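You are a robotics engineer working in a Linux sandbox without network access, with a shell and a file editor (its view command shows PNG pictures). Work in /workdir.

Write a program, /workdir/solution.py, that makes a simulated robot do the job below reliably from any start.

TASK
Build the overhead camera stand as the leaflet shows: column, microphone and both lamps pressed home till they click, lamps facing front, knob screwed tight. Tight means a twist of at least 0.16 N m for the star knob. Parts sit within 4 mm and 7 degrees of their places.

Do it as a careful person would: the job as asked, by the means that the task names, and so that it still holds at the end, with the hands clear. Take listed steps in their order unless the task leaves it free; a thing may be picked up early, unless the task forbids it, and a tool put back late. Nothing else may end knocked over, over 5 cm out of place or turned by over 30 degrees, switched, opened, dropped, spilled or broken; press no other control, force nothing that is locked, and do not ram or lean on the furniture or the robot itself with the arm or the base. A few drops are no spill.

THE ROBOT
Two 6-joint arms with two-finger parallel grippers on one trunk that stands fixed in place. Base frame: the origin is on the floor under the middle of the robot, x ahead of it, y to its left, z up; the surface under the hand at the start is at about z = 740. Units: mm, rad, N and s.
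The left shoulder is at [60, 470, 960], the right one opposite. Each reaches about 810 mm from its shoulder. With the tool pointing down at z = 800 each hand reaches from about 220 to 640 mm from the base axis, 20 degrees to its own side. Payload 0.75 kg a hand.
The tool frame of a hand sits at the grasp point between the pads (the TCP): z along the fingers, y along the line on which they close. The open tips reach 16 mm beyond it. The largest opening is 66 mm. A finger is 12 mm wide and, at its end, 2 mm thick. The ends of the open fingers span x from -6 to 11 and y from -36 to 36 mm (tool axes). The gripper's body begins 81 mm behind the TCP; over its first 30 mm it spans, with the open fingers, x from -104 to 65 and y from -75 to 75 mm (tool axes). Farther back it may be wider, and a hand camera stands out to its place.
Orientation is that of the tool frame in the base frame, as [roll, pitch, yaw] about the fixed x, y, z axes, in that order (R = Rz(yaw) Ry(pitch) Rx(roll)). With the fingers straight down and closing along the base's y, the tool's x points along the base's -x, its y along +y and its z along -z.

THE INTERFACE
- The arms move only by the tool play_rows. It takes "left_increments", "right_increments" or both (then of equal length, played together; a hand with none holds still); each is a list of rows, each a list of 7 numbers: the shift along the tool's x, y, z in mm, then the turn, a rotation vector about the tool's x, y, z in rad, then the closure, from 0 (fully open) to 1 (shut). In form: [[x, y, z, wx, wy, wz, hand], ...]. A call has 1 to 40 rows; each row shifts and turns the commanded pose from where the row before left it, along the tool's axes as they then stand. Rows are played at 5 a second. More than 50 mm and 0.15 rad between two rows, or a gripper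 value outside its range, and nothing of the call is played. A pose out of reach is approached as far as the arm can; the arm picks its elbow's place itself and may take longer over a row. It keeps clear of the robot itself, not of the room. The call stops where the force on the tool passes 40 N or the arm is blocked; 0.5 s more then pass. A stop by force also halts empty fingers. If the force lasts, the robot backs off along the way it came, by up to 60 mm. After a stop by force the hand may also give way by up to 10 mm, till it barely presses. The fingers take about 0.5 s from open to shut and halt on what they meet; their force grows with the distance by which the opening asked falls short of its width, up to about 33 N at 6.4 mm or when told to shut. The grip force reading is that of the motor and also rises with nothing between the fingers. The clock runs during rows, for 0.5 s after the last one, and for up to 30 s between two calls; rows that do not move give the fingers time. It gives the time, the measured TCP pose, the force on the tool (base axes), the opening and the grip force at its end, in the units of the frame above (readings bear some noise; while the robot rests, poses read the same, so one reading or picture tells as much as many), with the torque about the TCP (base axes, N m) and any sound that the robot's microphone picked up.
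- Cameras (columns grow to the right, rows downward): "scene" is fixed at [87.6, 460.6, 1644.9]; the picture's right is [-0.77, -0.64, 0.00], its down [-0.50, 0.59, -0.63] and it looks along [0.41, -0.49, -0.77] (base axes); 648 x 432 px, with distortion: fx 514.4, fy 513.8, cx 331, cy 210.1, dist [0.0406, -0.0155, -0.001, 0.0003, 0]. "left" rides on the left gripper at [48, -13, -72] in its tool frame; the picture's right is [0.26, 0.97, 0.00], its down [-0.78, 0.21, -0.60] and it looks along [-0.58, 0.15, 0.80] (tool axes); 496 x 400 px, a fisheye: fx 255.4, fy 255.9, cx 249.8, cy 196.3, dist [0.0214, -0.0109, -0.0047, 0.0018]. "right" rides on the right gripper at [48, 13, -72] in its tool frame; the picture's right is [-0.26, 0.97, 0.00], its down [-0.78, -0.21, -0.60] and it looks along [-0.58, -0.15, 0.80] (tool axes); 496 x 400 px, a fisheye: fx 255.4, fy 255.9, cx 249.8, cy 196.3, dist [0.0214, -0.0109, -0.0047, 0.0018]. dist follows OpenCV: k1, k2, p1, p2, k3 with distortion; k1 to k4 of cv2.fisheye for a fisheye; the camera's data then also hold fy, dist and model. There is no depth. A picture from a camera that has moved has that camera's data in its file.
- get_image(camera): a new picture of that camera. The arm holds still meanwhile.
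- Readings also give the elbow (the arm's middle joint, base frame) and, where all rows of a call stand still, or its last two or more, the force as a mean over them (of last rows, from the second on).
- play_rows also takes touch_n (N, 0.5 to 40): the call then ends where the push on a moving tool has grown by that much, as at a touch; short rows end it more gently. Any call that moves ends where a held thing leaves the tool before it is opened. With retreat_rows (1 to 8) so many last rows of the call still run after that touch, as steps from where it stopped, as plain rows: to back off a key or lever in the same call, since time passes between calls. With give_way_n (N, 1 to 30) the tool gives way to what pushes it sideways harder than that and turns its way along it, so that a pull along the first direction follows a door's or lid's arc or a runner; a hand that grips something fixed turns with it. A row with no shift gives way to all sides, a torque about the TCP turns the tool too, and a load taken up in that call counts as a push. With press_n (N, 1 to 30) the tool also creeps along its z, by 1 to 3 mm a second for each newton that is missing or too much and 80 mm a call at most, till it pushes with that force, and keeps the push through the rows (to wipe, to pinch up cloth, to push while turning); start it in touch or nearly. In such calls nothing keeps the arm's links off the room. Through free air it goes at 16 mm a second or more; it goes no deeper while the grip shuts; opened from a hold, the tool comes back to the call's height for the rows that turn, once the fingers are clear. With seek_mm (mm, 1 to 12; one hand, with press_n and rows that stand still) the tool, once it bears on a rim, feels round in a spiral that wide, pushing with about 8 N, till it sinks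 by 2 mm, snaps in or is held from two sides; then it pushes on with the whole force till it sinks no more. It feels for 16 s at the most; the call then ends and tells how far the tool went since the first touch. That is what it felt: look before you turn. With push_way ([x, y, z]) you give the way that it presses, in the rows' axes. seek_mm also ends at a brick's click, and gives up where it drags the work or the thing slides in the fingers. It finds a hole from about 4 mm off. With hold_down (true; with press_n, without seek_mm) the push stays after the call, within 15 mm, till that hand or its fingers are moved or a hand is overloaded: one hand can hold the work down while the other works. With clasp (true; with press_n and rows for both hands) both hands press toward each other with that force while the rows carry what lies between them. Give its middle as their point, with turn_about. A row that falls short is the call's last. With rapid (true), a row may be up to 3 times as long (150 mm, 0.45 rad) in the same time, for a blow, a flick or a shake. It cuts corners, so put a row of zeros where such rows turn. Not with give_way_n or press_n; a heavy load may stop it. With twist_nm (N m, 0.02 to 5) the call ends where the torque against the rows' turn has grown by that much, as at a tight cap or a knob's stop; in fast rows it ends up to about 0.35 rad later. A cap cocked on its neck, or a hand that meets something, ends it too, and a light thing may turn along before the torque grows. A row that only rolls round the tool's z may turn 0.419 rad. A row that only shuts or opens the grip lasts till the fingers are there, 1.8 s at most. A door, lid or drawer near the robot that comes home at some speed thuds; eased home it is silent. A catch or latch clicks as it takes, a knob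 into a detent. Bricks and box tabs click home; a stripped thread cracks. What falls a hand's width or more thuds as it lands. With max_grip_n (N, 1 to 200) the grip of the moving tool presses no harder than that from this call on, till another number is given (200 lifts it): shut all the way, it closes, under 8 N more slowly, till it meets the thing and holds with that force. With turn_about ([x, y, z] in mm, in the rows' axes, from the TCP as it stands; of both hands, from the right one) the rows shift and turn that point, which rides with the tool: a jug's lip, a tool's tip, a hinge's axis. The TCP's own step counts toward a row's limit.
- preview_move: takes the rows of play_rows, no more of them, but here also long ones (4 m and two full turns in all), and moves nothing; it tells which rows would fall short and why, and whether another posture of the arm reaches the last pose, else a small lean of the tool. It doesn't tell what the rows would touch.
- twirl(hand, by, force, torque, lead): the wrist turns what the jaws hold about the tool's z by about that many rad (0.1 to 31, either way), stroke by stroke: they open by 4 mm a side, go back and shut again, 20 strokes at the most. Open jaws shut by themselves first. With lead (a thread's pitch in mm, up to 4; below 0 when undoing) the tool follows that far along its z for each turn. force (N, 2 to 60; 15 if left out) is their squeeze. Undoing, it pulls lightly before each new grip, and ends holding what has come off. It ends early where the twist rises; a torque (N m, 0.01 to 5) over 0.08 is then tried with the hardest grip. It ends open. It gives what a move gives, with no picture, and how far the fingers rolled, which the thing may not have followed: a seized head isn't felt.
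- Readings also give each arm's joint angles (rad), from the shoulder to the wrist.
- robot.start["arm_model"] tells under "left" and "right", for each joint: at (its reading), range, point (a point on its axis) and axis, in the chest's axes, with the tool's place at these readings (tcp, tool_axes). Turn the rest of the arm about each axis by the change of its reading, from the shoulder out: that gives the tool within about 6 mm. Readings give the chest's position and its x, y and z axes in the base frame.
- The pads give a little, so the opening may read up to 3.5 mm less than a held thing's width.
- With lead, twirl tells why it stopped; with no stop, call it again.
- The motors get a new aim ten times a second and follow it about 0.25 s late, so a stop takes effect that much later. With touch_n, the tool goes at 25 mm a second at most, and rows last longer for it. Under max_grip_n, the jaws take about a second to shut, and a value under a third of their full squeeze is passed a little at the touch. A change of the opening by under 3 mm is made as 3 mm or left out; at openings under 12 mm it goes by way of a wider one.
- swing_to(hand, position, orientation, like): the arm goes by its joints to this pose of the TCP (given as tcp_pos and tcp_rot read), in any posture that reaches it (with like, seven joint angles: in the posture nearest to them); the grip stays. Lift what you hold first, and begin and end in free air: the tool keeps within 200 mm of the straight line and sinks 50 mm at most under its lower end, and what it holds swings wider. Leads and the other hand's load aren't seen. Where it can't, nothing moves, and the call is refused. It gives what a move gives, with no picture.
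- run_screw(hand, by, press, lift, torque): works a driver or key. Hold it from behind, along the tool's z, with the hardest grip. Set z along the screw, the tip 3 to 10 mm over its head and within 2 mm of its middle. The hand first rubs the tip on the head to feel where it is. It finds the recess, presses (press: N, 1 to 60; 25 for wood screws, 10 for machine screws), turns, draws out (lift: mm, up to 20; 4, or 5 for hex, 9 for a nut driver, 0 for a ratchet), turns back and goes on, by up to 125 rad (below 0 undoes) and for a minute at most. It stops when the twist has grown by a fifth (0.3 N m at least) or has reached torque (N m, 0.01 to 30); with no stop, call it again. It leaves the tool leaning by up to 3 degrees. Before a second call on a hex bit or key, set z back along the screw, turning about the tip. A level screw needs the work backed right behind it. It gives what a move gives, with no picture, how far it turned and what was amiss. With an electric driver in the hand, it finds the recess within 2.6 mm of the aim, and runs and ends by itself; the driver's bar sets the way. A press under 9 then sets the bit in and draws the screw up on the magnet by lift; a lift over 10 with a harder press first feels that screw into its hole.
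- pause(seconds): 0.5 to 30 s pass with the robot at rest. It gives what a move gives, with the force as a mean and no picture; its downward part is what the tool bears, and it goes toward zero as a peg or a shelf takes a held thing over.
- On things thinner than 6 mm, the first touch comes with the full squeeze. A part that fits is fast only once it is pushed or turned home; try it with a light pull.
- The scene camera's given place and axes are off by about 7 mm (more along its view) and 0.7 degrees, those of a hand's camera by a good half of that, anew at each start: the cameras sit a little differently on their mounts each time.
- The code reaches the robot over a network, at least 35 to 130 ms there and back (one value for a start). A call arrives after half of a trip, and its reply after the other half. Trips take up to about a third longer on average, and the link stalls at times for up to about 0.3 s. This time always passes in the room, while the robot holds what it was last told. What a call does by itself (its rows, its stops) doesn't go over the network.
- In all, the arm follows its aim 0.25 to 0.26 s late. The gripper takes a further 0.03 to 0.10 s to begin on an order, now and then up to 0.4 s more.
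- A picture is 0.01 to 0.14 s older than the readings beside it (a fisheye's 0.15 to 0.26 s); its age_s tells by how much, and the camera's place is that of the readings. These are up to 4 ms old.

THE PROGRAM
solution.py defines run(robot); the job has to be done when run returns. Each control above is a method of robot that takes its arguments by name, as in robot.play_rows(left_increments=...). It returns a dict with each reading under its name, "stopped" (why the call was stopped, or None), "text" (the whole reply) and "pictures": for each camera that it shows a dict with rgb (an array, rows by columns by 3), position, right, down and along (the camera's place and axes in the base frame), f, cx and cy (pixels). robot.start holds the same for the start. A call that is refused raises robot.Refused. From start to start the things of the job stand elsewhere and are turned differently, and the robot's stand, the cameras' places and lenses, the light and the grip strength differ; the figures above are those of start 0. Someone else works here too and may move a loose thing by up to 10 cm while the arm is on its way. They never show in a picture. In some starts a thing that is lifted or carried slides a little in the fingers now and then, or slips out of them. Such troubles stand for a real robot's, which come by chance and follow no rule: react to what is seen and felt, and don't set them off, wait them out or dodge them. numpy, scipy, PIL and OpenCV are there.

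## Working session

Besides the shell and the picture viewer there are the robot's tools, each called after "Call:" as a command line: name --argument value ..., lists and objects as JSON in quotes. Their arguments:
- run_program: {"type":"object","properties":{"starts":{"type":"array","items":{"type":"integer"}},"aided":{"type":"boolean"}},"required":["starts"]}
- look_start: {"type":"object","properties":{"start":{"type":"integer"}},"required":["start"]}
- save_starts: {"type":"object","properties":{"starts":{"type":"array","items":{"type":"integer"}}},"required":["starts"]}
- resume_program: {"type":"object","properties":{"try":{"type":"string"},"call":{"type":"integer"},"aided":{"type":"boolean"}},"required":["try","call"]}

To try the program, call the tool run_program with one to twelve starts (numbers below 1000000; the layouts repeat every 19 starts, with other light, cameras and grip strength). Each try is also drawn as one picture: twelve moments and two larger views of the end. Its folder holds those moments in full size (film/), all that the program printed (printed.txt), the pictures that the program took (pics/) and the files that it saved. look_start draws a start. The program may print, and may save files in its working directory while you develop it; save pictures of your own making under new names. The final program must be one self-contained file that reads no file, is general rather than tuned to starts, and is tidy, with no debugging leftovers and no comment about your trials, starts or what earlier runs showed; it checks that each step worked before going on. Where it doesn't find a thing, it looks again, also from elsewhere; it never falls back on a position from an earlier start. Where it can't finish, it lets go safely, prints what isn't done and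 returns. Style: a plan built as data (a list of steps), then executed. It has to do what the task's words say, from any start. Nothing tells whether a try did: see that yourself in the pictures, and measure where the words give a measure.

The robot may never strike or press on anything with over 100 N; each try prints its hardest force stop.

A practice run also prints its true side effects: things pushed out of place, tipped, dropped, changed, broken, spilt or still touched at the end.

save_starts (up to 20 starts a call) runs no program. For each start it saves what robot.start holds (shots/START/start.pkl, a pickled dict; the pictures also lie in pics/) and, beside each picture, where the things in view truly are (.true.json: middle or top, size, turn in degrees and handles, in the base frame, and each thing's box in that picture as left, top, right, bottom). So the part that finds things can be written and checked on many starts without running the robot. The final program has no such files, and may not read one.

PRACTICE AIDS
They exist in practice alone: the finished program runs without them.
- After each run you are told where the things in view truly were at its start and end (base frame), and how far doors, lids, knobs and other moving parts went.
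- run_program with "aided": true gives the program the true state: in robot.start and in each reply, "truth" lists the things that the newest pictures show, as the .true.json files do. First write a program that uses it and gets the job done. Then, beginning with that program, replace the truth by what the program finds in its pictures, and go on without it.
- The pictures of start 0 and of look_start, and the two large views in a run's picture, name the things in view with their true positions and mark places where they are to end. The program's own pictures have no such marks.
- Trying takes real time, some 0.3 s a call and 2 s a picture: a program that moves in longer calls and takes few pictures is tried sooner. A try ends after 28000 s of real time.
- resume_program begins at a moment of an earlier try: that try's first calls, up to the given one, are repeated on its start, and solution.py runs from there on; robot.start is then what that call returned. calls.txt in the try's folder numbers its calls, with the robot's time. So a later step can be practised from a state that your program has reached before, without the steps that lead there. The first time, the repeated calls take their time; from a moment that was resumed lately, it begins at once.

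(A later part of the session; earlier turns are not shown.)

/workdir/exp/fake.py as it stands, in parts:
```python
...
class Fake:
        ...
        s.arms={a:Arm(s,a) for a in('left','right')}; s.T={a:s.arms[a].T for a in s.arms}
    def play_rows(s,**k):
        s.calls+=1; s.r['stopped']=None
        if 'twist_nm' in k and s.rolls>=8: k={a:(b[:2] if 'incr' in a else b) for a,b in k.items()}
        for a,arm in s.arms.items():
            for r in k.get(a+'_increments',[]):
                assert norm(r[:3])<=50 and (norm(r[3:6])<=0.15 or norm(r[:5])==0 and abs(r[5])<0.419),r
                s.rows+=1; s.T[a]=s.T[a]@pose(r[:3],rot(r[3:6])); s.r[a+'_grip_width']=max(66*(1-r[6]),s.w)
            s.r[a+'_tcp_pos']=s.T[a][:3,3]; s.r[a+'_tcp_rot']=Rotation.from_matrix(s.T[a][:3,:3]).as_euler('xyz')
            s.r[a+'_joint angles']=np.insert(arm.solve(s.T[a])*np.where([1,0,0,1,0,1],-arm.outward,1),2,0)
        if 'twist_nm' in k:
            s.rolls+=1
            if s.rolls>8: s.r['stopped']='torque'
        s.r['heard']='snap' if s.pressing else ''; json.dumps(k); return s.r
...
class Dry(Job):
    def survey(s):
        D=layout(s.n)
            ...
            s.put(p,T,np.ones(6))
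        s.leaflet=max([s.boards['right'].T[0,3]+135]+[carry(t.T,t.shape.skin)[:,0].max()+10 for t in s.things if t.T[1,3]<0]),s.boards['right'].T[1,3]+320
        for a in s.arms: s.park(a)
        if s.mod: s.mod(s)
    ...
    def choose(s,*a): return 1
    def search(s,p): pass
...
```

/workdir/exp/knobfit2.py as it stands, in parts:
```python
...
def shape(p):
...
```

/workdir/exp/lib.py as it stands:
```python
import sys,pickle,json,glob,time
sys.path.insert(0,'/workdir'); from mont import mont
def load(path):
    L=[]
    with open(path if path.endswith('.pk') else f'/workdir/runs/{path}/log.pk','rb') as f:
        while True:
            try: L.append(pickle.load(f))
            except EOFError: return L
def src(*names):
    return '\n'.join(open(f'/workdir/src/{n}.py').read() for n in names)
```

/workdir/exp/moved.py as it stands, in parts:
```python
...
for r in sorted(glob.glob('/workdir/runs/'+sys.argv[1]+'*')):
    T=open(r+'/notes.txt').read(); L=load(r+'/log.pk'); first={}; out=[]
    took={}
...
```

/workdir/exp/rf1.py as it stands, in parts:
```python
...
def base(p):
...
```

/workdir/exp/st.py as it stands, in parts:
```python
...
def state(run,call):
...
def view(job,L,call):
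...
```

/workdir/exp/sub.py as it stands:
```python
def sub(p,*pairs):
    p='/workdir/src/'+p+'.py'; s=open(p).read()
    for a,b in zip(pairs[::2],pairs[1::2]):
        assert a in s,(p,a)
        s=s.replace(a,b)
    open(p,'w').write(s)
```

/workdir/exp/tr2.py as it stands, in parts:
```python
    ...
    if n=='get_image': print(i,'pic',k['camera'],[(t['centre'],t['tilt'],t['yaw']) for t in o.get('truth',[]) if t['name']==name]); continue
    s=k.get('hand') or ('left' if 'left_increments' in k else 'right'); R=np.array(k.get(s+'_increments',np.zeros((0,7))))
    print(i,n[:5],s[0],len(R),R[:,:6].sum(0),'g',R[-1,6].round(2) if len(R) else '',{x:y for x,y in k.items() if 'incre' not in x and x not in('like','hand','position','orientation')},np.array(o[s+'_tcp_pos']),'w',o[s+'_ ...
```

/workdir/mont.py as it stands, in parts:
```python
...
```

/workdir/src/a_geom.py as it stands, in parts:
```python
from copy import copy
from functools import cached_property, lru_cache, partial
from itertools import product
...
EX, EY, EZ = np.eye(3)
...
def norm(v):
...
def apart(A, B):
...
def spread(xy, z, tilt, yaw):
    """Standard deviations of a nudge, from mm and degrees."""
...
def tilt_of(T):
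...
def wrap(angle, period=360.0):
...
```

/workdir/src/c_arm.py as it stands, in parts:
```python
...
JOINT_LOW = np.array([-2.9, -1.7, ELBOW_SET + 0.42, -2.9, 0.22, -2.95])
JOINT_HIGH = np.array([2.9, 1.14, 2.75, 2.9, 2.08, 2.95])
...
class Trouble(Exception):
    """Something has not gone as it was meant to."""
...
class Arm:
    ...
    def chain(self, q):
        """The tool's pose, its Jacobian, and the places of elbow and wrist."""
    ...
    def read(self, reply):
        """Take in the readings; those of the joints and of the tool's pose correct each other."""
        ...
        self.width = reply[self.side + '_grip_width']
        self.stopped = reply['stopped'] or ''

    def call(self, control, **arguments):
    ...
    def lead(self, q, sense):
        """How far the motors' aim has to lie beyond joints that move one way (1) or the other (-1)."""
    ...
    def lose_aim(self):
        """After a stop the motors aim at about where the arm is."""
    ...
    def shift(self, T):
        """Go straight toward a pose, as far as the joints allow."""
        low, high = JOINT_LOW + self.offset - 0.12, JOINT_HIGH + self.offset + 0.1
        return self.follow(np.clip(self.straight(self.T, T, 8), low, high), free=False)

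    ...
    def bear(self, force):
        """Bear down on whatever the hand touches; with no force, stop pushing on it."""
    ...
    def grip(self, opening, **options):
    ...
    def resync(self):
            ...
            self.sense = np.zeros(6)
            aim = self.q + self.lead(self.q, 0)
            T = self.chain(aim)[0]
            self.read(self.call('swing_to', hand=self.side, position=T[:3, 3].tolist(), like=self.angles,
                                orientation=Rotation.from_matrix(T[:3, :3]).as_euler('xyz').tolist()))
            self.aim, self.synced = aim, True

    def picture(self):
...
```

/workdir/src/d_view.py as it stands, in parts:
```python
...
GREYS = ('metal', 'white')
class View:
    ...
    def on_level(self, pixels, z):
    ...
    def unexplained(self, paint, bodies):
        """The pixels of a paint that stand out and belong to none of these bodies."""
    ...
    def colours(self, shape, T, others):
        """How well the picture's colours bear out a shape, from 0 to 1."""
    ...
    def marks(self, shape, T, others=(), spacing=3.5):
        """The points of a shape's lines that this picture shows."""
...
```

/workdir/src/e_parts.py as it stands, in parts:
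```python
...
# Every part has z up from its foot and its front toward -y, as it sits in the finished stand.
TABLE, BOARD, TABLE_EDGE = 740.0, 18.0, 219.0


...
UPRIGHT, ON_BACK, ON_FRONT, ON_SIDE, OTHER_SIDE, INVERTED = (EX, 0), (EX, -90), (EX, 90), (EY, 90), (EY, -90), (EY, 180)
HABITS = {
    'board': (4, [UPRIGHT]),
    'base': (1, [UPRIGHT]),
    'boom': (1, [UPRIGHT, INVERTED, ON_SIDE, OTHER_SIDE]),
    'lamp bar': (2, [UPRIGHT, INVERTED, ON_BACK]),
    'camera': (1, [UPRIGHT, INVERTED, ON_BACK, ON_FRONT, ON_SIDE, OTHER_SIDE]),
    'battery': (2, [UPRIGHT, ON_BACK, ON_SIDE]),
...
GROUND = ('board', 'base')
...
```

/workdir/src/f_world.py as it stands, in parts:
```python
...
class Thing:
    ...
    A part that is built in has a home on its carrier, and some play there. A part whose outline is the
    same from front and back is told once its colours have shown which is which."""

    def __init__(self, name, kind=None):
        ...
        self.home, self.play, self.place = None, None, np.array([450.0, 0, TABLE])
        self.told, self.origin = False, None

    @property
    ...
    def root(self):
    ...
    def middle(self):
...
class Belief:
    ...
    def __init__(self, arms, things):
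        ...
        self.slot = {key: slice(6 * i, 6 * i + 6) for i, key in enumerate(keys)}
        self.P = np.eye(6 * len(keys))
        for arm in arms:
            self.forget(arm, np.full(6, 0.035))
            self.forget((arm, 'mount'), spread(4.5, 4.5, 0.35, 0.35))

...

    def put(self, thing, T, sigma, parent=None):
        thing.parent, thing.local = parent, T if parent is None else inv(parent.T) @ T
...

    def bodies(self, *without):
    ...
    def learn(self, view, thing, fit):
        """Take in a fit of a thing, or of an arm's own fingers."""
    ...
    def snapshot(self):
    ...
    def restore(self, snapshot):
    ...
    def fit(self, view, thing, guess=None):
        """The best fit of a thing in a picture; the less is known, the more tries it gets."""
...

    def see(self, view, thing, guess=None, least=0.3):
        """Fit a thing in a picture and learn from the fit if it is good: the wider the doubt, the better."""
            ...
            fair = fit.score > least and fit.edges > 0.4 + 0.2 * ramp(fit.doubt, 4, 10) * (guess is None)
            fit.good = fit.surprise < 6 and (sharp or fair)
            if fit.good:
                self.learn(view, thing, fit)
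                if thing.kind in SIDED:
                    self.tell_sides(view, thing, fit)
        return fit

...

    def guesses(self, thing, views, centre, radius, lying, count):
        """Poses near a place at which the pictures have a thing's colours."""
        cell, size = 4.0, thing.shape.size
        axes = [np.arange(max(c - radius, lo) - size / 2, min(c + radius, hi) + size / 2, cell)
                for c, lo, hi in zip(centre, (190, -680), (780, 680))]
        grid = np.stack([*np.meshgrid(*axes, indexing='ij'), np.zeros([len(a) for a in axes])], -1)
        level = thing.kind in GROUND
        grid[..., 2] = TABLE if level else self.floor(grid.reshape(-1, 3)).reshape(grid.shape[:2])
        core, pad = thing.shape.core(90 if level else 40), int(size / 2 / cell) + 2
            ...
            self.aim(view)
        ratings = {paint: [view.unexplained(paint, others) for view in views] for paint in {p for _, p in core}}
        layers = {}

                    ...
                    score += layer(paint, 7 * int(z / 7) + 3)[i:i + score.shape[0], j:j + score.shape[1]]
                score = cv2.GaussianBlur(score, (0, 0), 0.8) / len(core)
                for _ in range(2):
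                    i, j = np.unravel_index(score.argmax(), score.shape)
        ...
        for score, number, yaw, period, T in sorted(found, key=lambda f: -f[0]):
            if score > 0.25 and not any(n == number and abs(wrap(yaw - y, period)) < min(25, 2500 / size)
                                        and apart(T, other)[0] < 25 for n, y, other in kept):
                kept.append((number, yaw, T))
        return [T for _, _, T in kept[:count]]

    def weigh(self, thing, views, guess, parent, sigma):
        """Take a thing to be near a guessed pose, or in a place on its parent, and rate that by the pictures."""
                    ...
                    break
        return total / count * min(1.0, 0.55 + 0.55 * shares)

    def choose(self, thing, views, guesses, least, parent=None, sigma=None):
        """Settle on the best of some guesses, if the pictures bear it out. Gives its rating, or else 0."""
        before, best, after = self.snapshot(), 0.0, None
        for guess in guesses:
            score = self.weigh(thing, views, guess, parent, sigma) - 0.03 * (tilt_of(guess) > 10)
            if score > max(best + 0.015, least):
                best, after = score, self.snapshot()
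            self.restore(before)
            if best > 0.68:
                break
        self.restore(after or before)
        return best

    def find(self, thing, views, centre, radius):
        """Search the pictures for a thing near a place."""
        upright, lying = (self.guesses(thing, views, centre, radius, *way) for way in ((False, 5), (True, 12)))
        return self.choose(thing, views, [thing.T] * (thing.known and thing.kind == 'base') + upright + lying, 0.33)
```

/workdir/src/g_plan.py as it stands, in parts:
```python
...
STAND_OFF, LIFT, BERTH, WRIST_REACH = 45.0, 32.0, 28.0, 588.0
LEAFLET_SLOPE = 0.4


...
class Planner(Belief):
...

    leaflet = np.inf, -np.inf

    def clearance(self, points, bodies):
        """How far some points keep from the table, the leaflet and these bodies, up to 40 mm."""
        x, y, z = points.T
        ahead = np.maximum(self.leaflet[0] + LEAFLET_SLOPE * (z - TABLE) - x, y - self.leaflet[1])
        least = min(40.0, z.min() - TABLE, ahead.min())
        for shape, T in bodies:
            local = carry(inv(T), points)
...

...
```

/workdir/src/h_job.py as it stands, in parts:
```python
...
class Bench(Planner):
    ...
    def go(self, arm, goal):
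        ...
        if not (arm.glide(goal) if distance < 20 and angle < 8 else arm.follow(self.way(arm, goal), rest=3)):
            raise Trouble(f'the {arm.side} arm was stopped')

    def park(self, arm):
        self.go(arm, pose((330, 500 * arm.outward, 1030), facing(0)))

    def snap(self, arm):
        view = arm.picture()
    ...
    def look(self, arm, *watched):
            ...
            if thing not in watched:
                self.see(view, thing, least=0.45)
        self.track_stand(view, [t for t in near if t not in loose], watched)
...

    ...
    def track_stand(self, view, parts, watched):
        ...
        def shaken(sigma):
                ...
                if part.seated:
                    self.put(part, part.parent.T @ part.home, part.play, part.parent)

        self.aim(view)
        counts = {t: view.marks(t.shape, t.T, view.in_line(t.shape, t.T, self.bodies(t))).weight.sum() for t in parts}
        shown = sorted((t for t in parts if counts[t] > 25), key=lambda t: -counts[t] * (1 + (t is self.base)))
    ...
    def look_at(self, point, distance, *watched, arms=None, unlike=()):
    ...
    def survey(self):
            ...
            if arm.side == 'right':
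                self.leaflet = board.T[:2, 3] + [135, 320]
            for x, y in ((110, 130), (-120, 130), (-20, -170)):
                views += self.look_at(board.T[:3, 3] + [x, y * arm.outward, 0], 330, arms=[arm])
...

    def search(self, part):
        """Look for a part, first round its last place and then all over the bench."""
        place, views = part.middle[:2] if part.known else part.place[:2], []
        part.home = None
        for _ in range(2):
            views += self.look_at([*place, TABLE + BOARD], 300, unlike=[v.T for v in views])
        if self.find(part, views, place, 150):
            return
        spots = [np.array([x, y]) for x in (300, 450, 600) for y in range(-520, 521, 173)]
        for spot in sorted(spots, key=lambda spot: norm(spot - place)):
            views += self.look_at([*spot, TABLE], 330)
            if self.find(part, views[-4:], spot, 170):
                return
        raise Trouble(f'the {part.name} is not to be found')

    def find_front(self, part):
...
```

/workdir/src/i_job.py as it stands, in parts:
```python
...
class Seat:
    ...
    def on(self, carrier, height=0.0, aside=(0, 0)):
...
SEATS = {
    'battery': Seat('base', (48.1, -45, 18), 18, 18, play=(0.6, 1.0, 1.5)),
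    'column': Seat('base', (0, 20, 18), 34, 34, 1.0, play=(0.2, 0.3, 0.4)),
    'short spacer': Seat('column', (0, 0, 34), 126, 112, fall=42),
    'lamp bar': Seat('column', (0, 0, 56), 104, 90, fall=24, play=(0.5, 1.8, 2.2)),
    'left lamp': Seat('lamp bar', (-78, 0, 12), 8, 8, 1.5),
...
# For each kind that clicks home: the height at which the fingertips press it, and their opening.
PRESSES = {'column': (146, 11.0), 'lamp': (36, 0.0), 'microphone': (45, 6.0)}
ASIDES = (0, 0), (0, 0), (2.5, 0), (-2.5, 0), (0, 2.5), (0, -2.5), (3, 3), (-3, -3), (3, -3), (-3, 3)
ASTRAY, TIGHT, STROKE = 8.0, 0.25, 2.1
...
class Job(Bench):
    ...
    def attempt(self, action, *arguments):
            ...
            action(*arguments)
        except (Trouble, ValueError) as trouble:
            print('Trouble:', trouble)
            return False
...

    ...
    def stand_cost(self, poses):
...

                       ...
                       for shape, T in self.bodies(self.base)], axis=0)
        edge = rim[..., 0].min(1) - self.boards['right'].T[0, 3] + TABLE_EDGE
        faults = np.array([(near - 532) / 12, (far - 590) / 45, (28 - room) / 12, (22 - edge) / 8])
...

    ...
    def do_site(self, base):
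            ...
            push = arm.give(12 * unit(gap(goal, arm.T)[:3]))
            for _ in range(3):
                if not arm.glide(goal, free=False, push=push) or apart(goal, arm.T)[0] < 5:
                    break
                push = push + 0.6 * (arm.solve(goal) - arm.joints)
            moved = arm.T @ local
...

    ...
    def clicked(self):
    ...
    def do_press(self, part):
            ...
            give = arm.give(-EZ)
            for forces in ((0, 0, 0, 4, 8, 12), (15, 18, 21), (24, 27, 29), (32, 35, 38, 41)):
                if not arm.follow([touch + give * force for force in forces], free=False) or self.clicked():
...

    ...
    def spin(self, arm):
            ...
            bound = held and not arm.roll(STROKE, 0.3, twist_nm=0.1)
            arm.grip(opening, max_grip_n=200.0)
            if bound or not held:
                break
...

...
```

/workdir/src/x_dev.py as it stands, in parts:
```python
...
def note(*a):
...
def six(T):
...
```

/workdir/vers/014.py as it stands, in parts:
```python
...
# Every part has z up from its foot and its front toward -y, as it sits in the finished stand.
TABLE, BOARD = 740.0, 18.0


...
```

```bash
cd /workdir/exp; cat > /tmp/t.py <<'E'
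from st import *
import re
for r in sorted(glob.glob('/workdir/runs/01[0-6]_*')):
    if not os.path.exists(r+'/notes.txt'): continue
    T=open(r+'/notes.txt').read()
    cs=[int(x) for x in re.findall(r'\[(\d+) \d+s\].*left the tool',T)]
    if not cs: continue
    L=load(r.split('/')[-1])
    for c in cs:
        n,k,o=L[c]; side='left' if 'left_increments' in k else 'right'
        g=max(i for i in range(c) if L[i][0]=='play_rows' and side+'_increments' in L[i][1] and L[i][1][side+'_increments'][-1][6]<0.99)
        o0=L[g+1][2]; what=re.findall(r'took (\D+?) (?:left|right)',T[:T.index(f'[{c} ')])[-1:]
        print(r[-11:],c,what,'calls since grip',c-g-1,'dt',round(o['clock']-o0['clock'],1),np.array(o[side+'_tcp_pos'])-o0[side+'_tcp_pos'],o['stopped'][:18],o.get('heard'))
E
PYTHONPATH=$PYTHONPATH:. python3 /tmp/t.py 2>&1 | cut -c1-200 | tail -22; ls ../runs | wc -l; ls ../runs | grep -c "^01[0-6]"
```

```text
Traceback (most recent call last):
  File "/tmp/t.py", line 4, in <module>
    if not os.path.exists(r+'/notes.txt'): continue
           ^^
NameError: name 'os' is not defined. Did you forget to import 'os'?
50
31
```

```bash
cd /workdir/exp; sed -i 's/^import re$/import re,os/' /tmp/t.py; PYTHONPATH=$PYTHONPATH:. python3 /tmp/t.py 2>&1 | cut -c1-200 | tail -22
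```

```text
015_start29 625 ['knob'] calls since grip 1 dt 1.6 [-0.1 -0.3  1.5] stopped in row 3 ( None
016_start34 494 ['camera'] calls since grip 3 dt 6.7 [  0.    0.8 204.7] stopped in row 14  thud
016_start39 176 ['lamp bar'] calls since grip 3 dt 4.6 [ 0.3  0.9 89.8] stopped in row 6 ( None
016_start39 542 ['camera'] calls since grip 1 dt 1.7 [-1.2  1.2 30.5] stopped in row 7 ( None
```

```bash
cd /workdir/exp; head -20 ../src/a_geom.py; cat > /tmp/e.py <<'E'
from sub import sub
sub('c_arm',
"        self.stopped = reply['stopped'] or ''\n",
"        self.stopped = reply['stopped'] or ('out of reach' if 'out of reach' in reply['text'] else '')\n",
"""            aim = self.q + self.lead(self.q, 0)
            T = self.chain(aim)[0]
            self.read(self.call('swing_to', hand=self.side, position=T[:3, 3].tolist(), like=self.angles,
                                orientation=Rotation.from_matrix(T[:3, :3]).as_euler('xyz').tolist()))
            self.aim, self.synced = aim, True
""","""            aim = np.clip(self.q + self.lead(self.q, 0), JOINT_LOW - 0.1, JOINT_HIGH + 0.07)
            T = self.chain(aim)[0]
            with suppress(Trouble):
                self.read(self.call('swing_to', hand=self.side, position=T[:3, 3].tolist(), like=self.angles,
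                                    orientation=Rotation.from_matrix(T[:3, :3]).as_euler('xyz').tolist()))
                self.aim, self.synced = aim, True
""",
"JOINT_HIGH + self.offset + 0.1\n","JOINT_HIGH + self.offset + 0.07\n")
sub('a_geom',"from copy import copy\n","from contextlib import suppress\nfrom copy import copy\n")
sub('e_parts',
"TABLE, BOARD, TABLE_EDGE = 740.0, 18.0, 219.0\n","TABLE, BOARD = 740.0, 18.0\n",
"    'camera': (1, [UPRIGHT, INVERTED,","    'camera': (1, [UPRIGHT, (EY, -19), INVERTED,")
sub('f_world',
"""    same from front and back is told once its colours have shown which is which.\"\"\"
""","""    same from front and back is told once its colours have shown which is which. Its origin is where it was
    picked up, its witness the arm that saw it last.\"\"\"
""",
"        self.told, self.origin = False, None\n","        self.told, self.origin, self.witness = False, None, None\n",
"        self.P = np.eye(6 * len(keys))\n","        self.P = np.eye(6 * len(keys))\n        self.corner = np.array([190.0, -680.0])\n",
"""    def put(self, thing""","""    def doubt_waists(self, sigma):
        \"\"\"Doubt whether the arms agree: both may be turned about their waists, each with what it has seen.\"\"\"
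        way = np.zeros(len(self.P))
        for arm in self.arms:
            way[self.slot[arm].start] = 1
        for t in self.things:
            if t.known and t.witness and not t.parent:
                way[self.slot[t]] = np.r_[np.cross(EZ, t.T[:3, 3] - t.witness.shoulder), EZ]
        self.P += np.outer(way, way) * (sigma / norm(self.arms[0].shoulder - self.arms[1].shoulder)) ** 2

    def put(self, thing""",
"def see(self, view, thing, guess=None, least=0.3):","def see(self, view, thing, guess=None, least=0.3, share=0.0):",
"            fit.good = fit.surprise < 6 and (sharp or fair)\n",
"            fit.good = fit.surprise < 6 and (sharp or fair) and (fit.doubt < 12 or fit.share > share)\n",
"                self.learn(view, thing, fit)\n                if thing.kind","                self.learn(view, thing, fit)\n                thing.root.witness = view.arm\n                if thing.kind",
"""    def guesses(self, thing, views, centre, radius, lying, count):
        \"\"\"Poses near a place at which the pictures have a thing's colours.\"\"\"""",
"""    def guesses(self, thing, views, centre, radius, mistakes, lying, count):
        \"\"\"Poses near a place, but not at some others, at which the pictures have a thing's colours.\"\"\"""",
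"zip(centre, (190, -680), (780, 680))]","zip(centre, self.corner, (780, 680))]",
"        level = thing.kind in GROUND\n        grid[..., 2]","""        allowed = (grid[..., :2] > self.corner).all(-1)
        for place in mistakes:
            allowed &= np.linalg.norm(grid[..., :2] - place[:2], axis=-1) > 30
        level = thing.kind in GROUND
        grid[..., 2]""",
"""(0, 0), 0.8) / len(core)
                for _ in range(2):""","""(0, 0), 0.8) * allowed / len(core)
                for _ in range(3):""",
"""            if score > 0.25 and not any(n == number and abs(wrap(yaw - y, period)) < min(25, 2500 / size)
                                        and apart(T, other)[0] < 25 for n, y, other in kept):
                kept.append((number, yaw, T))
        return [T for _, _, T in kept[:count]]
""","""            if score < 0.25 or len(kept) == count:
                break
            near = [(n, y, apart(T, other)[0]) for n, y, other in kept if apart(T, other)[0] < 40]
            alike = any(n == number and abs(wrap(yaw - y, period)) < min(25, 2500 / size) and d < 25 for n, y, d in near)
            if len(near) < 0.7 * count and not alike:
                kept.append((number, yaw, T))
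        return [T for _, _, T in kept]
""",
"""    def find(self, thing, views, centre, radius):
        \"\"\"Search the pictures for a thing near a place.\"\"\"
        upright, lying = (self.guesses(thing, views, centre, radius, *way) for way in ((False, 5), (True, 12)))
        return self.choose(thing, views, [thing.T] * (thing.known and thing.kind == 'base') + upright + lying, 0.33)
""","""    def find(self, thing, views, centre, radius, mistakes=()):
        \"\"\"Search the pictures for a thing, where it stood before and near a place. Gives the find's rating.\"\"\"
        former = thing.local if thing.kind == 'base' else thing.origin
        guesses = [former] if former is not None and not len(mistakes) else []
        for way in ((False, 7), (True, 10 + 3 * len(HABITS[thing.kind][1]))):
            guesses += self.guesses(thing, views, centre, radius, mistakes, *way)
        return self.choose(thing, views, guesses, 0.33)
""")
sub('g_plan',
"LEAFLET_SLOPE = 0.4\n","LEAFLET_SLOPE, TRUNK_FRONT, TRUNK_TOP = 0.4, 170.0, 850.0\n",
"keep from the table, the leaflet and these","keep from the table, the trunk, the leaflet and these",
"        least = min(40.0, z.min() - TABLE, ahead.min())\n",
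"        least = min(40.0, z.min() - TABLE, ahead.min(), np.maximum(x - TRUNK_FRONT, z - TRUNK_TOP).min())\n")
sub('h_job',
"""            raise Trouble(f'the {arm.side} arm was stopped')

    def park""","""            raise Trouble(f'the {arm.side} arm was stopped')
        if apart(goal, arm.T)[0] > 35:
            arm.lose_aim()
            raise Trouble(f'the {arm.side} arm has not arrived')

    def park""",
"self.see(view, thing, least=0.45)","self.see(view, thing, least=0.45, share=0.55)",
"""                    self.put(part, part.parent.T @ part.home, part.play, part.parent)

""","""                    self.put(part, part.parent.T @ part.home, part.play, part.parent)
            self.doubt_waists(sigma[0])

""",
"                self.leaflet = board.T[:2, 3] + [135, 320]\n","                self.corner, self.leaflet = board.T[:2, 3] - [219, 375], board.T[:2, 3] + [135, 320]\n",
"""        place, views = part.middle[:2] if part.known else part.place[:2], []
        part.home = None
        for _ in range(2):
            views += self.look_at([*place, TABLE + BOARD], 300, unlike=[v.T for v in views])
        if self.find(part, views, place, 150):
            return
        spots = [np.array([x, y]) for x in (300, 450, 600) for y in range(-520, 521, 173)]
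        for spot in sorted(spots, key=lambda spot: norm(spot - place)):
            views += self.look_at([*spot, TABLE], 330)
            if self.find(part, views[-4:], spot, 170):
                return
        raise Trouble(f'the {part.name} is not to be found')
""","""        place = np.maximum((part.middle if part.known else part.place)[:2], self.corner + 30)
        spots = sorted(product((320, 460, 600), range(-520, 521, 173)), key=lambda spot: norm(spot - place))
        part.home, views, mistakes = None, [], []
        for spot in [place, place, *spots]:
            views += self.look_at([*spot, TABLE + BOARD], 300, unlike=[view.T for view in views[-1:]])
            for _ in range(3 if len(views) > 1 else 0):
                before = self.snapshot()
                rating = self.find(part, views[-4:], spot, 160, mistakes)
                if not rating:
                    break
                if rating > 0.6 or self.verify(part):
                    return
                mistakes.append(part.middle)
                self.restore(before)
        raise Trouble(f'the {part.name} is not to be found')

    def verify(self, part):
        \"\"\"Whether a closer look bears out where a part has been found.\"\"\"
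        views = []
        for _ in range(2):
            views += self.look_at(part.middle, 160 + part.shape.size / 2, part, unlike=[view.T for view in views])
            fits = [view.fits[part] for view in views if part in view.fits]
            if any(fit.edges > 0.56 and fit.share > 0.35 for fit in fits):
                return True
        return False
""")
sub('i_job',
"rim[..., 0].min(1) - self.boards['right'].T[0, 3] + TABLE_EDGE","rim[..., 0].min(1) - self.corner[0]",
"except (Trouble, ValueError) as trouble","except Exception as trouble",
"'column': (146, 11.0)","'column': (146, 12.0)",
"""        for _ in range(3):
            if self.clicked():
                return
            arm, hold""","""        for pushes in (GRADUAL, ABRUPT, ABRUPT):
            if self.clicked():
                return
            arm, hold""",
"for forces in ((0, 0, 0, 4, 8, 12), (15, 18, 21), (24, 27, 29), (32, 35, 38, 41)):","for forces in pushes:",
"ASIDES = (","""# The forces of a press, call by call. A call ends at 40 N, so a stiff fit needs its last push all at once.
GRADUAL = (0, 0, 0, 4, 8, 12), (15, 18, 21), (24, 27, 29), (32, 35, 38, 41)
ABRUPT = (0, 0, 0, 4, 8, 12), (16, 20), (48,)
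ASIDES = (""",
"""            arm.grip(opening, max_grip_n=200.0)
""","""            if not stroke:
                arm.bear(0)
            arm.grip(opening, max_grip_n=200.0)
""")
sub('x_dev',"""    except (Trouble, ValueError) as trouble:
        note('TROUBLE', trouble, traceback.format_exc() if isinstance(trouble, ValueError) else '')""","""    except Exception as trouble:
        note('TROUBLE', trouble, '' if isinstance(trouble, Trouble) else traceback.format_exc())""")
E
PYTHONPATH=$PYTHONPATH:. python3 /tmp/e.py
sed -i "s/^        s.leaflet=max(/        s.corner=s.boards['right'].T[:2,3]-[219,375]; s.leaflet=max(/" fake.py; grep -n TABLE_EDGE ../src/*.py
```

```text
from copy import copy
from functools import cached_property, lru_cache, partial
from itertools import product
from types import SimpleNamespace

import cv2
import numpy as np
from scipy.spatial.transform import Rotation

EX, EY, EZ = np.eye(3)


# ---------------------------------------------------------------- geometry
def unit(v):
    return v / np.maximum(np.linalg.norm(v, axis=-1, keepdims=True), 1e-9)


def norm(v):
    return float(np.linalg.norm(v))
```

```bash
cd /workdir/exp; cat > /tmp/t.py <<'E'
from st import *
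job,L=state('016_start34',494); job.corner=job.boards['right'].T[:2,3]-[219,375]
p=job.parts['camera']; p.origin=None
V=[view(job,L,c) for c in (498,500)]
t=time.time(); print(job.find(p,V,p.place[:2],160),six(p.T) if p.known else None,time.time()-t)
def survey(run):
    L=load(run)
    class Rep:
        Refused=type('R',(Exception,),{})
        start=L[0][2]; n=0
        def __getattr__(s,name):
            def call(**k):
                s.n+=1
                if L[s.n][0]!=name: raise KeyError((s.n,name,L[s.n][0]))
                return L[s.n][2]
            return call
    r=Rep(); job=Job(r); t=time.time()
    try: job.survey()
    except KeyError as e: print('div',e)
    print(run,[round(a.offset[0]*1000) for a in job.arms],[n for n,p in job.parts.items() if not p.known],job.base.T[:2,3],round(time.time()-t))
for r in ('016_start14','016_start29','016_start42'): survey(r)
E
OMP_NUM_THREADS=1 PYTHONPATH=$PYTHONPATH:. python3 /tmp/t.py 2>&1 | cut -c1-200 | tail -22 &
cat > /tmp/t2.py <<'E'
from st import *
import re,collections
D=collections.defaultdict(list)
for s in (29,3,30,6,12):
    run=f'016_start{s}'; T=open(f'/workdir/runs/{run}/notes.txt').read()
    for c,name in re.findall(r'\[(\d+) \d+s\] == do_fit (.*) cpu',T):
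        if name in('battery','column'): continue
        job,L=state(run,int(c)); c=int(c)
        pics=[i for i in range(c,0,-1) if L[i][0]=='get_image'][:1]
        part,seat=job.parts[name],SEATS[name]; car=job.parts[seat.carrier]
        V=[view(job,L,i) for i in pics]
        loose=np.maximum(seat.play,spread(1.2,2.2,1.2,2))
        D[name].append(round(job.weigh(part,V,seat.on(car,seat.rest),car,loose),2))
for k,v in D.items(): print(k,v)
E
OMP_NUM_THREADS=1 PYTHONPATH=$PYTHONPATH:. python3 /tmp/t2.py 2>&1 | tail -12; wait; cd ..; grep -h "choose.* at" runs/01[56]_*/notes.txt | sed -E 's/.*choose ([a-z ]+) ([0-9.]+).*/\1 \2/' | sort | awk '{k=$0; sub(/ [0-9.]+$/,"",k); n[k]++; if(n[k]<6) a[k]=a[k]" "$NF} END{for(k in a) print k":"a[k]}'
```

```text
short spacer [np.float64(0.0), np.float64(0.0), np.float64(0.0), np.float64(0.0), np.float64(0.0)]
lamp bar [np.float64(0.09), np.float64(0.15), np.float64(0.11), np.float64(0.08), np.float64(0.12)]
left lamp [np.float64(0.07), 0.05, np.float64(0.04), np.float64(0.06), np.float64(0.05)]
right lamp [0.0, 0.0, 0.0, 0.0, 0.0]
long spacer [np.float64(0.16), np.float64(0.2), np.float64(0.09), np.float64(0.14), np.float64(0.08)]
boom [np.float64(0.17), np.float64(0.17), np.float64(0.12), np.float64(0.14), np.float64(0.15)]
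knob [0.04, 0.02, 0.05, 0.01, 0.03]
counterweight [0.0, 0.0, 0.0, 0.0, 0.0]
microphone [0.15, 0.0, 0.06, 0.0, 0.06]
camera [0.02, 0.01, 0.01, 0.05, 0.02]
0.398105054333432 [ 285.8 -226.   770.1] t76.6 y-12.5 2.329129695892334
016_start14 [-6, 9] [] [551.5 -29.6] 10
016_start29 [0, -19] [] [544.2 -10. ] 8
016_start42 [-14, 4] [] [506.1 -75.8] 8
counterweight: 0.75 0.76 0.78 0.81 0.81
column: 0.35 0.35 0.39 0.39 0.41
camera: 0.65 0.7 0.71 0.71 0.72
battery: 0.67 0.69 0.69 0.71 0.72
short spacer: 0.6 0.67 0.71 0.71 0.72
boom: 0.59 0.59 0.6 0.61 0.61
right lamp: 0.57 0.58 0.61 0.61 0.62
microphone: 0.45 0.45 0.46 0.47 0.49
lamp bar: 0.57 0.61 0.61 0.61 0.64
knob: 0.41 0.43 0.73 0.75 0.75
long spacer: 0.47 0.52 0.52 0.52 0.61
left lamp: 0.62 0.65 0.65 0.67 0.68
```

```bash
cd /workdir/exp; cat > bench_find.py <<'E'
"""find each part without hints in the two best survey views"""
from st import *
import re
names=sys.argv[1].split(',')
for s in sys.argv[2:]:
    run=f'016_start{s}'; T=open(f'/workdir/runs/{run}/notes.txt').read()
    c=int(re.search(r'\[(\d+) \d+s\] == new base',T)[1]); job,L=state(run,c); job.corner=job.boards['right'].T[:2,3]-[219,375]
    V=[view(job,L,i) for i in range(6,c+1) if L[i][0]=='get_image']; out=[]
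    for n in names:
        p=job.parts[n]; true=p.middle; b=job.snapshot()
        W=sorted(V,key=lambda v:-(lambda m:m.weight.sum()*m.share)(v.marks(p.shape,p.T,job.bodies(p))))[:2]
        p.parent=p.local=None; t=time.time()
        r=job.find(p,W,true[:2]+[30,-20],160)
        out.append(f'{n[:9]} {r:.2f}'+(' ok' if r and norm(p.middle-true)<8 else f' BAD{p.middle if r else ""}')+f' {time.time()-t:.0f}s'); job.restore(b)
    print(s,'; '.join(out),flush=True)
E
cat > /tmp/e.py <<'E'
from sub import sub
sub('i_job',"0.25 if part.kind in ('column', 'knob') else 0.42","0.28")
E
PYTHONPATH=$PYTHONPATH:. python3 /tmp/e.py
export OMP_NUM_THREADS=1; python3 bench_find.py "camera,column,lamp bar,boom,left lamp,long spacer" 29 3 30 & python3 bench_find.py "camera,column,lamp bar,boom,left lamp,long spacer" 6 12 34; wait
```

```text
Traceback (most recent call last):
  File "/workdir/exp/bench_find.py", line 7, in <module>
    c=int(re.search(r'\[(\d+) \d+s\] == new base',T)[1]); job,L=state(run,c); job.corner=job.boards['right'].T[:2,3]-[219,375]
                                                                                         ~~~~~~~~~~~~~~~~~~~~~^^^^^^
TypeError: 'NoneType' object is not subscriptable
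Traceback (most recent call last):
  File "/workdir/exp/bench_find.py", line 7, in <module>
    c=int(re.search(r'\[(\d+) \d+s\] == new base',T)[1]); job,L=state(run,c); job.corner=job.boards['right'].T[:2,3]-[219,375]
                                                                                         ~~~~~~~~~~~~~~~~~~~~~^^^^^^
TypeError: 'NoneType' object is not subscriptable
```

```bash
cd /workdir/exp; sed -i "s/job,L=state(run,c); job.corner/job,L=state(run,int(re.search(r'\\\\[(\\\\d+) \\\\d+s\\\\] == do_fit battery',T)[1])); job.corner/" bench_find.py
export OMP_NUM_THREADS=1; python3 bench_find.py "camera,column,lamp bar,boom,left lamp,long spacer" 29 3 30 & python3 bench_find.py "camera,column,lamp bar,boom,left lamp,long spacer" 6 12 34; wait
```

```text
29 camera 0.68 ok 0s; column 0.42 BAD[592.  418.6 750.5] 1s; lamp bar 0.71 ok 1s; boom 0.72 BAD[ 505.4 -186.6  764.4] 3s; left lamp 0.71 ok 0s; long spac 0.59 ok 2s
6 camera 0.45 BAD[ 388.4 -376.9  782.4] 4s; column 0.55 BAD[797.9 353.4 746. ] 2s; lamp bar 0.72 ok 1s; boom 0.67 ok 6s; left lamp 0.71 ok 0s; long spac 0.67 ok 1s
3 camera 0.63 BAD[ 240.9 -332.3  777.1] 3s; column 0.43 BAD[516.4 419.3 750.7] 2s; lamp bar 0.66 ok 5s; boom 0.70 BAD[ 473.9 -136.8  767.8] 6s; left lamp 0.70 BAD[389.6 329.2 767.2] 0s; long spac 0.38 BAD[614.4 427.4 764.8] 1s
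12 camera 0.36 BAD[ 212.4 -104.3  767.8] 3s; column 0.47 BAD[610.9 513.1 744.9] 1s; lamp bar 0.72 ok 1s; boom 0.66 ok 6s; left lamp 0.79 ok 0s; long spac 0.63 ok 2s
30 camera 0.42 BAD[211.7 -65.2 771.4] 3s; column 0.34 BAD[724.7 555.2 750. ] 1s; lamp bar 0.74 ok 1s; boom 0.71 ok 1s; left lamp 0.75 ok 0s; long spac 0.62 ok 1s
34 camera 0.63 BAD[ 236.4 -379.   766.5] 2s; column 0.46 BAD[520.1 387.1 749.1] 2s; lamp bar 0.68 ok 4s; boom 0.83 BAD[ 474.1 -186.4  767.5] 2s; left lamp 0.79 ok 0s; long spac 0.72 ok 0s
```

```bash
cd /workdir/exp; cat >> bench_find.py <<'E'
E
sed -i "s|; job.restore(b)\$|; (r and norm(p.middle-true)>8) and [job.aim(v) or cv2.imwrite(f'/workdir/tmp/f_{s}_{n[:3]}{i}.jpg',overlay(v,[(p.shape,p.T)],1.0)) for i,v in enumerate(W)]; job.restore(b)|" bench_find.py
export OMP_NUM_THREADS=1; python3 bench_find.py "camera,boom,left lamp" 3 & python3 bench_find.py "camera,boom" 34; wait; cd ..; python3 mont.py tmp/m.png 3 1.0 tmp/f_3_cam0.jpg tmp/f_3_cam1.jpg tmp/f_3_lef0.jpg tmp/f_34_cam0.jpg tmp/f_34_boo0.jpg tmp/f_34_boo1.jpg
```

```text
34 camera 0.63 BAD[ 236.4 -379.   766.5] 2s; boom 0.83 BAD[ 474.1 -186.4  767.5] 2s
3 camera 0.63 BAD[ 240.9 -332.3  777.1] 3s; boom 0.70 BAD[ 473.9 -136.8  767.8] 5s; left lamp 0.70 BAD[389.6 329.2 767.2] 0s
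```

View /workdir/tmp/m.png

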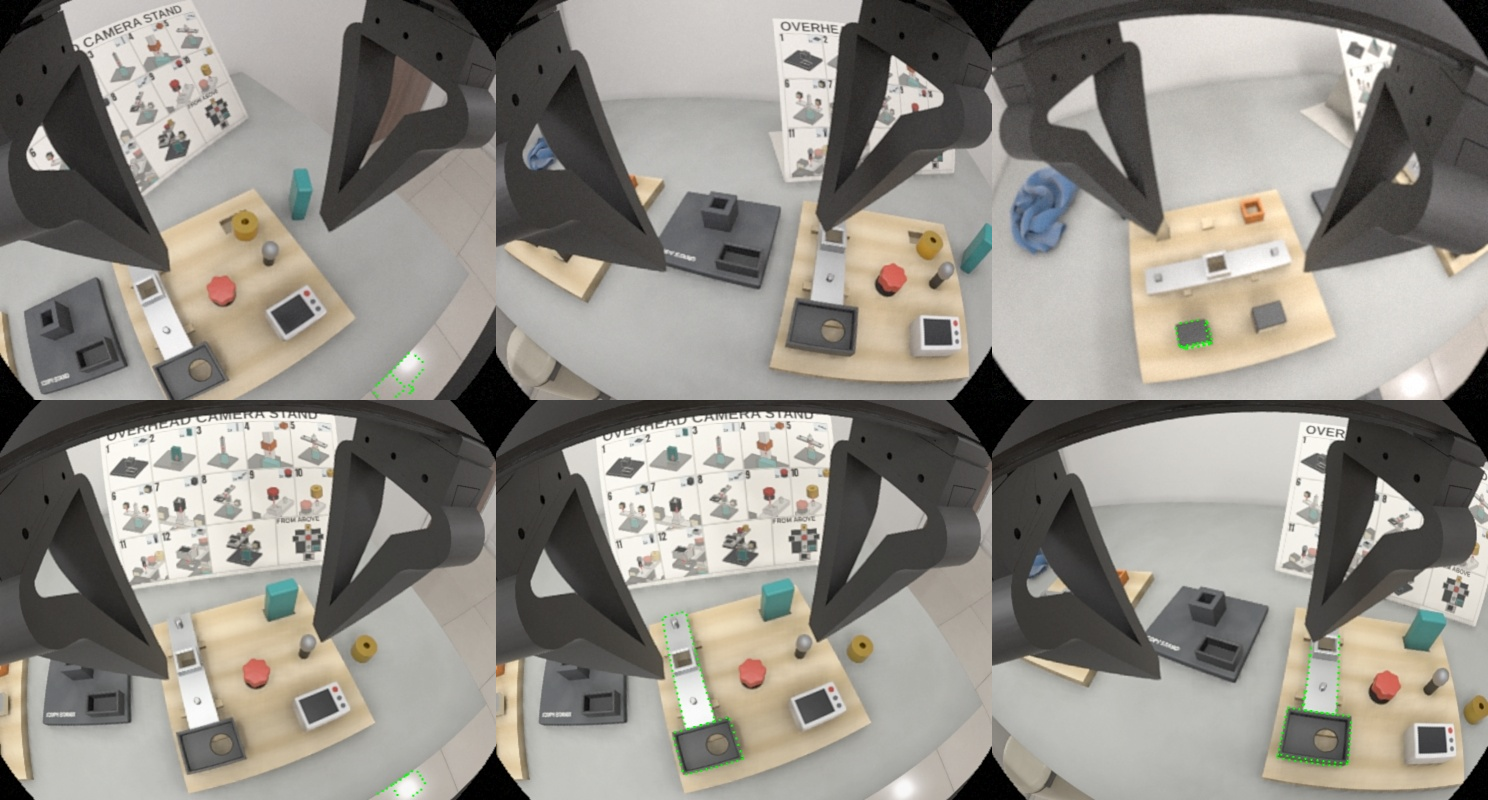

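```bash
cd /workdir/exp; cat > /tmp/e.py <<'E'
from sub import sub
sub('g_plan',"    leaflet = np.inf, -np.inf\n\n","")
sub('f_world',
"        self.corner = np.array([190.0, -680.0])\n","        self.corner, self.leaflet = np.array([190.0, -680.0]), np.array([np.inf, -np.inf])\n",
"""    def guesses(self""","""    def telling(self, view, paint, others):
        \"\"\"The pixels of a paint that nothing known explains and that lie before the table.\"\"\"
        x, y, _ = view.on_level(np.mgrid[0:view.height:4, 0:view.width:4][::-1].reshape(2, -1).T, TABLE).T
        table = (x > self.corner[0] - 10) & (y > self.corner[1] - 60)
        if paint in GREYS:
            table &= (x < self.leaflet[0] + 40) | (y > self.leaflet[1])
        table = cv2.resize(np.uint8(table.reshape(len(view.free[::4]), -1)), (view.width, view.height))
        return view.unexplained(paint, others) * table

    def guesses(self""",
"[view.unexplained(paint, others) for view in views]","[self.telling(view, paint, others) for view in views]",
"""and rate that by the pictures.\"\"\"""","""and rate that by the pictures.
        Gives the rating and the number of marks that it rests on.\"\"\"""",
"        return total / count * min(1.0, 0.55 + 0.55 * shares)\n","        return total / count * min(1.0, 0.55 + 0.55 * shares), count\n",
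"""        before, best, after = self.snapshot(), 0.0, None
        for guess in guesses:
            score = self.weigh(thing, views, guess, parent, sigma) - 0.03 * (tilt_of(guess) > 10)
            if score > max(best + 0.015, least):
                best, after = score, self.snapshot()
            self.restore(before)
            if best > 0.68:
                break
        self.restore(after or before)
        return best
""","""        before = after = self.snapshot()
        best = rating = 0.0
        for guess in guesses:
            score, count = self.weigh(thing, views, guess, parent, sigma)
            score -= 0.03 * (tilt_of(guess) > 10)
            evidence = (score - 0.25) * (1 if parent else count)
            if score > least and evidence > 1.04 * best:
                best, rating, after = evidence, score, self.snapshot()
            self.restore(before)
            if rating > 0.68 and tilt_of(guess) < 10:
                break
        self.restore(after)
        return rating
""",
"""        former = thing.local if thing.kind == 'base' else thing.origin
        guesses = [former] if former is not None and not len(mistakes) else []
""","""        former = [T for T in (thing.T if thing.known else None, thing.origin) if T is not None]
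        guesses = [T for T in former if all(norm((T[:3, 3] - place)[:2]) > 30 for place in mistakes)]
""")
sub('h_job',
"""                rating = self.find(part, views[-4:], spot, 160, mistakes)
                if not rating:
                    break
                if rating > 0.6 or self.verify(part):
                    return
                mistakes.append(part.middle)
                self.restore(before)
""","""                if not self.find(part, views[-4:], spot, 160, mistakes):
                    break
                mistakes.append(part.middle)
                if self.verify(part):
                    return
                self.restore(before)
""",
"""        \"\"\"Whether a closer look bears out where a part has been found.\"\"\"
        views = []
        for _ in range(2):
            views += self.look_at(part.middle, 160 + part.shape.size / 2, part, unlike=[view.T for view in views])
            fits = [view.fits[part] for view in views if part in view.fits]
            if any(fit.edges > 0.56 and fit.share > 0.35 for fit in fits):
                return True
        return False
""","""        \"\"\"Whether closer looks bear out a find. They also tell better how the part lies.\"\"\"
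        views, place = [], part.middle
        for _ in range(2):
            views += self.look_at(place, 160 + part.shape.size / 2, unlike=[view.T for view in views])
        fits = [self.fit(view, part) for view in views] if self.find(part, views, place[:2], 25) else []
        return any(fit and fit.edges > 0.56 and fit.share > 0.35 for fit in fits)
""")
E
PYTHONPATH=$PYTHONPATH:. python3 /tmp/e.py
export OMP_NUM_THREADS=1; python3 bench_find.py "camera,lamp bar,boom,left lamp,long spacer,microphone,counterweight" 29 3 30 42 & python3 bench_find.py "camera,lamp bar,boom,left lamp,long spacer,microphone,counterweight" 6 12 34 16; wait
```

```text
29 camera 0.68 ok 0s; lamp bar 0.71 ok 1s; boom 0.61 ok 6s; left lamp 0.71 ok 0s; long spac 0.59 ok 2s; microphon 0.70 ok 1s; counterwe 0.61 ok 1s
6 camera 0.45 BAD[ 388.4 -376.9  782.4] 3s; lamp bar 0.72 ok 1s; boom 0.67 ok 6s; left lamp 0.71 ok 0s; long spac 0.68 ok 1s; microphon 0.73 ok 1s; counterwe 0.81 ok 0s
12 camera 0.36 BAD[ 212.4 -104.3  767.8] 3s; lamp bar 0.72 ok 1s; boom 0.66 ok 5s; left lamp 0.79 ok 1s; long spac 0.63 ok 2s; microphon 0.63 ok 1s; counterwe 0.74 ok 0s
3 camera 0.33 BAD[ 387.6 -273.9  779. ] 2s; lamp bar 0.66 ok 4s; boom 0.62 ok 6s; left lamp 0.70 BAD[389.6 329.2 767.2] 0s; long spac 0.34 ok 1s; microphon 0.56 ok 1s; counterwe 0.80 ok 0s
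30 camera 0.42 BAD[211.7 -65.2 771.4] 3s; lamp bar 0.74 ok 1s; boom 0.71 ok 1s; left lamp 0.75 ok 0s; long spac 0.62 ok 2s; microphon 0.59 ok 1s; counterwe 0.72 ok 1s
34 camera 0.73 ok 0s; lamp bar 0.68 ok 5s; boom 0.67 ok 6s; left lamp 0.79 ok 0s; long spac 0.72 ok 0s; microphon 0.65 ok 1s; counterwe 0.77 ok 0s
42 camera 0.76 ok 1s; lamp bar 0.72 ok 1s; boom 0.69 ok 1s; left lamp 0.70 ok 0s; long spac 0.54 ok 2s; microphon 0.56 ok 1s; counterwe 0.74 ok 1s
16 camera 0.76 ok 0s; lamp bar 0.74 ok 1s; boom 0.71 ok 1s; left lamp 0.75 ok 0s; long spac 0.61 ok 2s; microphon 0.75 ok 1s; counterwe 0.82 ok 0s
```

```bash
cd /workdir/exp; grep -n "def patch" -A12 ../src/b_shape.py; cat > /tmp/t.py <<'E'
from st import *
import re
for s in (6,12):
    run=f'016_start{s}'; T=open(f'/workdir/runs/{run}/notes.txt').read()
    c=int(re.search(r'\[(\d+) \d+s\] == new base',T)[1]); job,L=state(run,int(re.search(r'\[(\d+) \d+s\] == do_fit battery',T)[1])); job.corner=job.boards['right'].T[:2,3]-[219,375]
    V=[view(job,L,i) for i in range(6,c+1) if L[i][0]=='get_image']
    p=job.parts['camera']; true=p.middle; print('true',six(p.T))
    W=sorted(V,key=lambda v:-(lambda m:m.weight.sum()*m.share)(v.marks(p.shape,p.T,job.bodies(p))))[:2]
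    p.parent=p.local=None
    for g in job.guesses(p,W,true[:2],160,(),False,7):
        b=job.snapshot(); r=job.weigh(p,W,g,None,None); print(six(g),'->',round(r[0],2),round(r[1]),six(p.T)); job.restore(b)
    cv2.imwrite(f'/workdir/tmp/t{s}.png',np.hstack([job.telling(v,'white',job.bodies(p)) for v in W])[::-1,::-1])
E
PYTHONPATH=$PYTHONPATH:. python3 /tmp/t.py; cd ..; python3 mont.py tmp/m.png 1 0.8 tmp/t6.png tmp/t12.png
```

```text
137:    def patch(self, lo, hi, paint):
138-        """A flat rectangle of another colour on a face."""
139-        lo, hi = np.array(lo, float), np.array(hi, float)
140-        a, b = np.eye(3)[hi > lo] * (hi - lo)
141-        normal = (hi == lo) * np.sign(lo)
142-        corners = [lo, lo + a, hi, lo + b]
143-        for i in range(4):
144-            self.line(corners[i - 1], corners[i], normal, normal)
145-        self.solids.append(Solid('box', lo - 0.1 * (hi == lo), hi + 0.1 * (hi == lo), paint))
146-
147-    @cached_property
148-    def bounds(self):
149-        return np.array([np.min([s.lo for s in self.solids], axis=0), np.max([s.hi for s in self.solids], axis=0)])
true [ 390.1 -379.6  758.7] t0.2 y-90.5
[ 481.  -457.1  740. ] t0.0 y20.0 -> 0.24 71 [ 488.9 -462.6  743.6] t0.3 y0.7
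[ 473.  -457.1  740. ] t0.0 y-160.0 -> 0.23 97 [ 493.7 -459.5  739. ] t0.6 y168.7
[ 497.  -453.1  740. ] t0.0 y160.0 -> 0.23 95 [ 494.  -459.6  738.9] t0.7 y168.3
[ 525.  -453.1  740. ] t0.0 y40.0 -> 0.26 66 [ 537.6 -458.   746.2] t0.3 y37.7
[ 469.  -461.1  740. ] t0.0 y-20.0 -> 0.29 84 [ 469.  -461.1  740. ] t0.0 y-20.0
[ 469.  -469.1  740. ] t0.0 y-120.0 -> 0.13 54 [ 469.  -469.1  740. ] t0.0 y-120.0
[ 509.  -465.1  740. ] t0.0 y0.0 -> 0.31 55 [ 540.3 -465.9  745.6] t0.5 y3.7
true [ 336.7 -232.1  758.2] t0.3 y-90.9
[223.6 -65.7 740. ] t0.0 y100.0 -> 0.21 78 [223.6 -65.7 740. ] t0.0 y100.0
[219.6 -65.7 740. ] t0.0 y-80.0 -> 0.2 82 [219.6 -65.7 740. ] t0.0 y-80.0
[231.6 -69.7 740. ] t0.0 y140.0 -> 0.11 61 [231.6 -69.7 740. ] t0.0 y140.0
[219.6 -65.7 740. ] t0.0 y-20.0 -> 0.16 71 [219.6 -65.7 740. ] t0.0 y-20.0
[227.6 -69.7 740. ] t0.0 y60.0 -> 0.11 64 [227.6 -69.7 740. ] t0.0 y60.0
[ 243.6 -101.7  740. ] t0.0 y120.0 -> 0.08 52 [ 243.6 -101.7  740. ] t0.0 y120.0
[ 439.6 -305.7  740. ] t0.0 y-140.0 -> 0.11 92 [ 439.6 -305.7  740. ] t0.0 y-140.0
```

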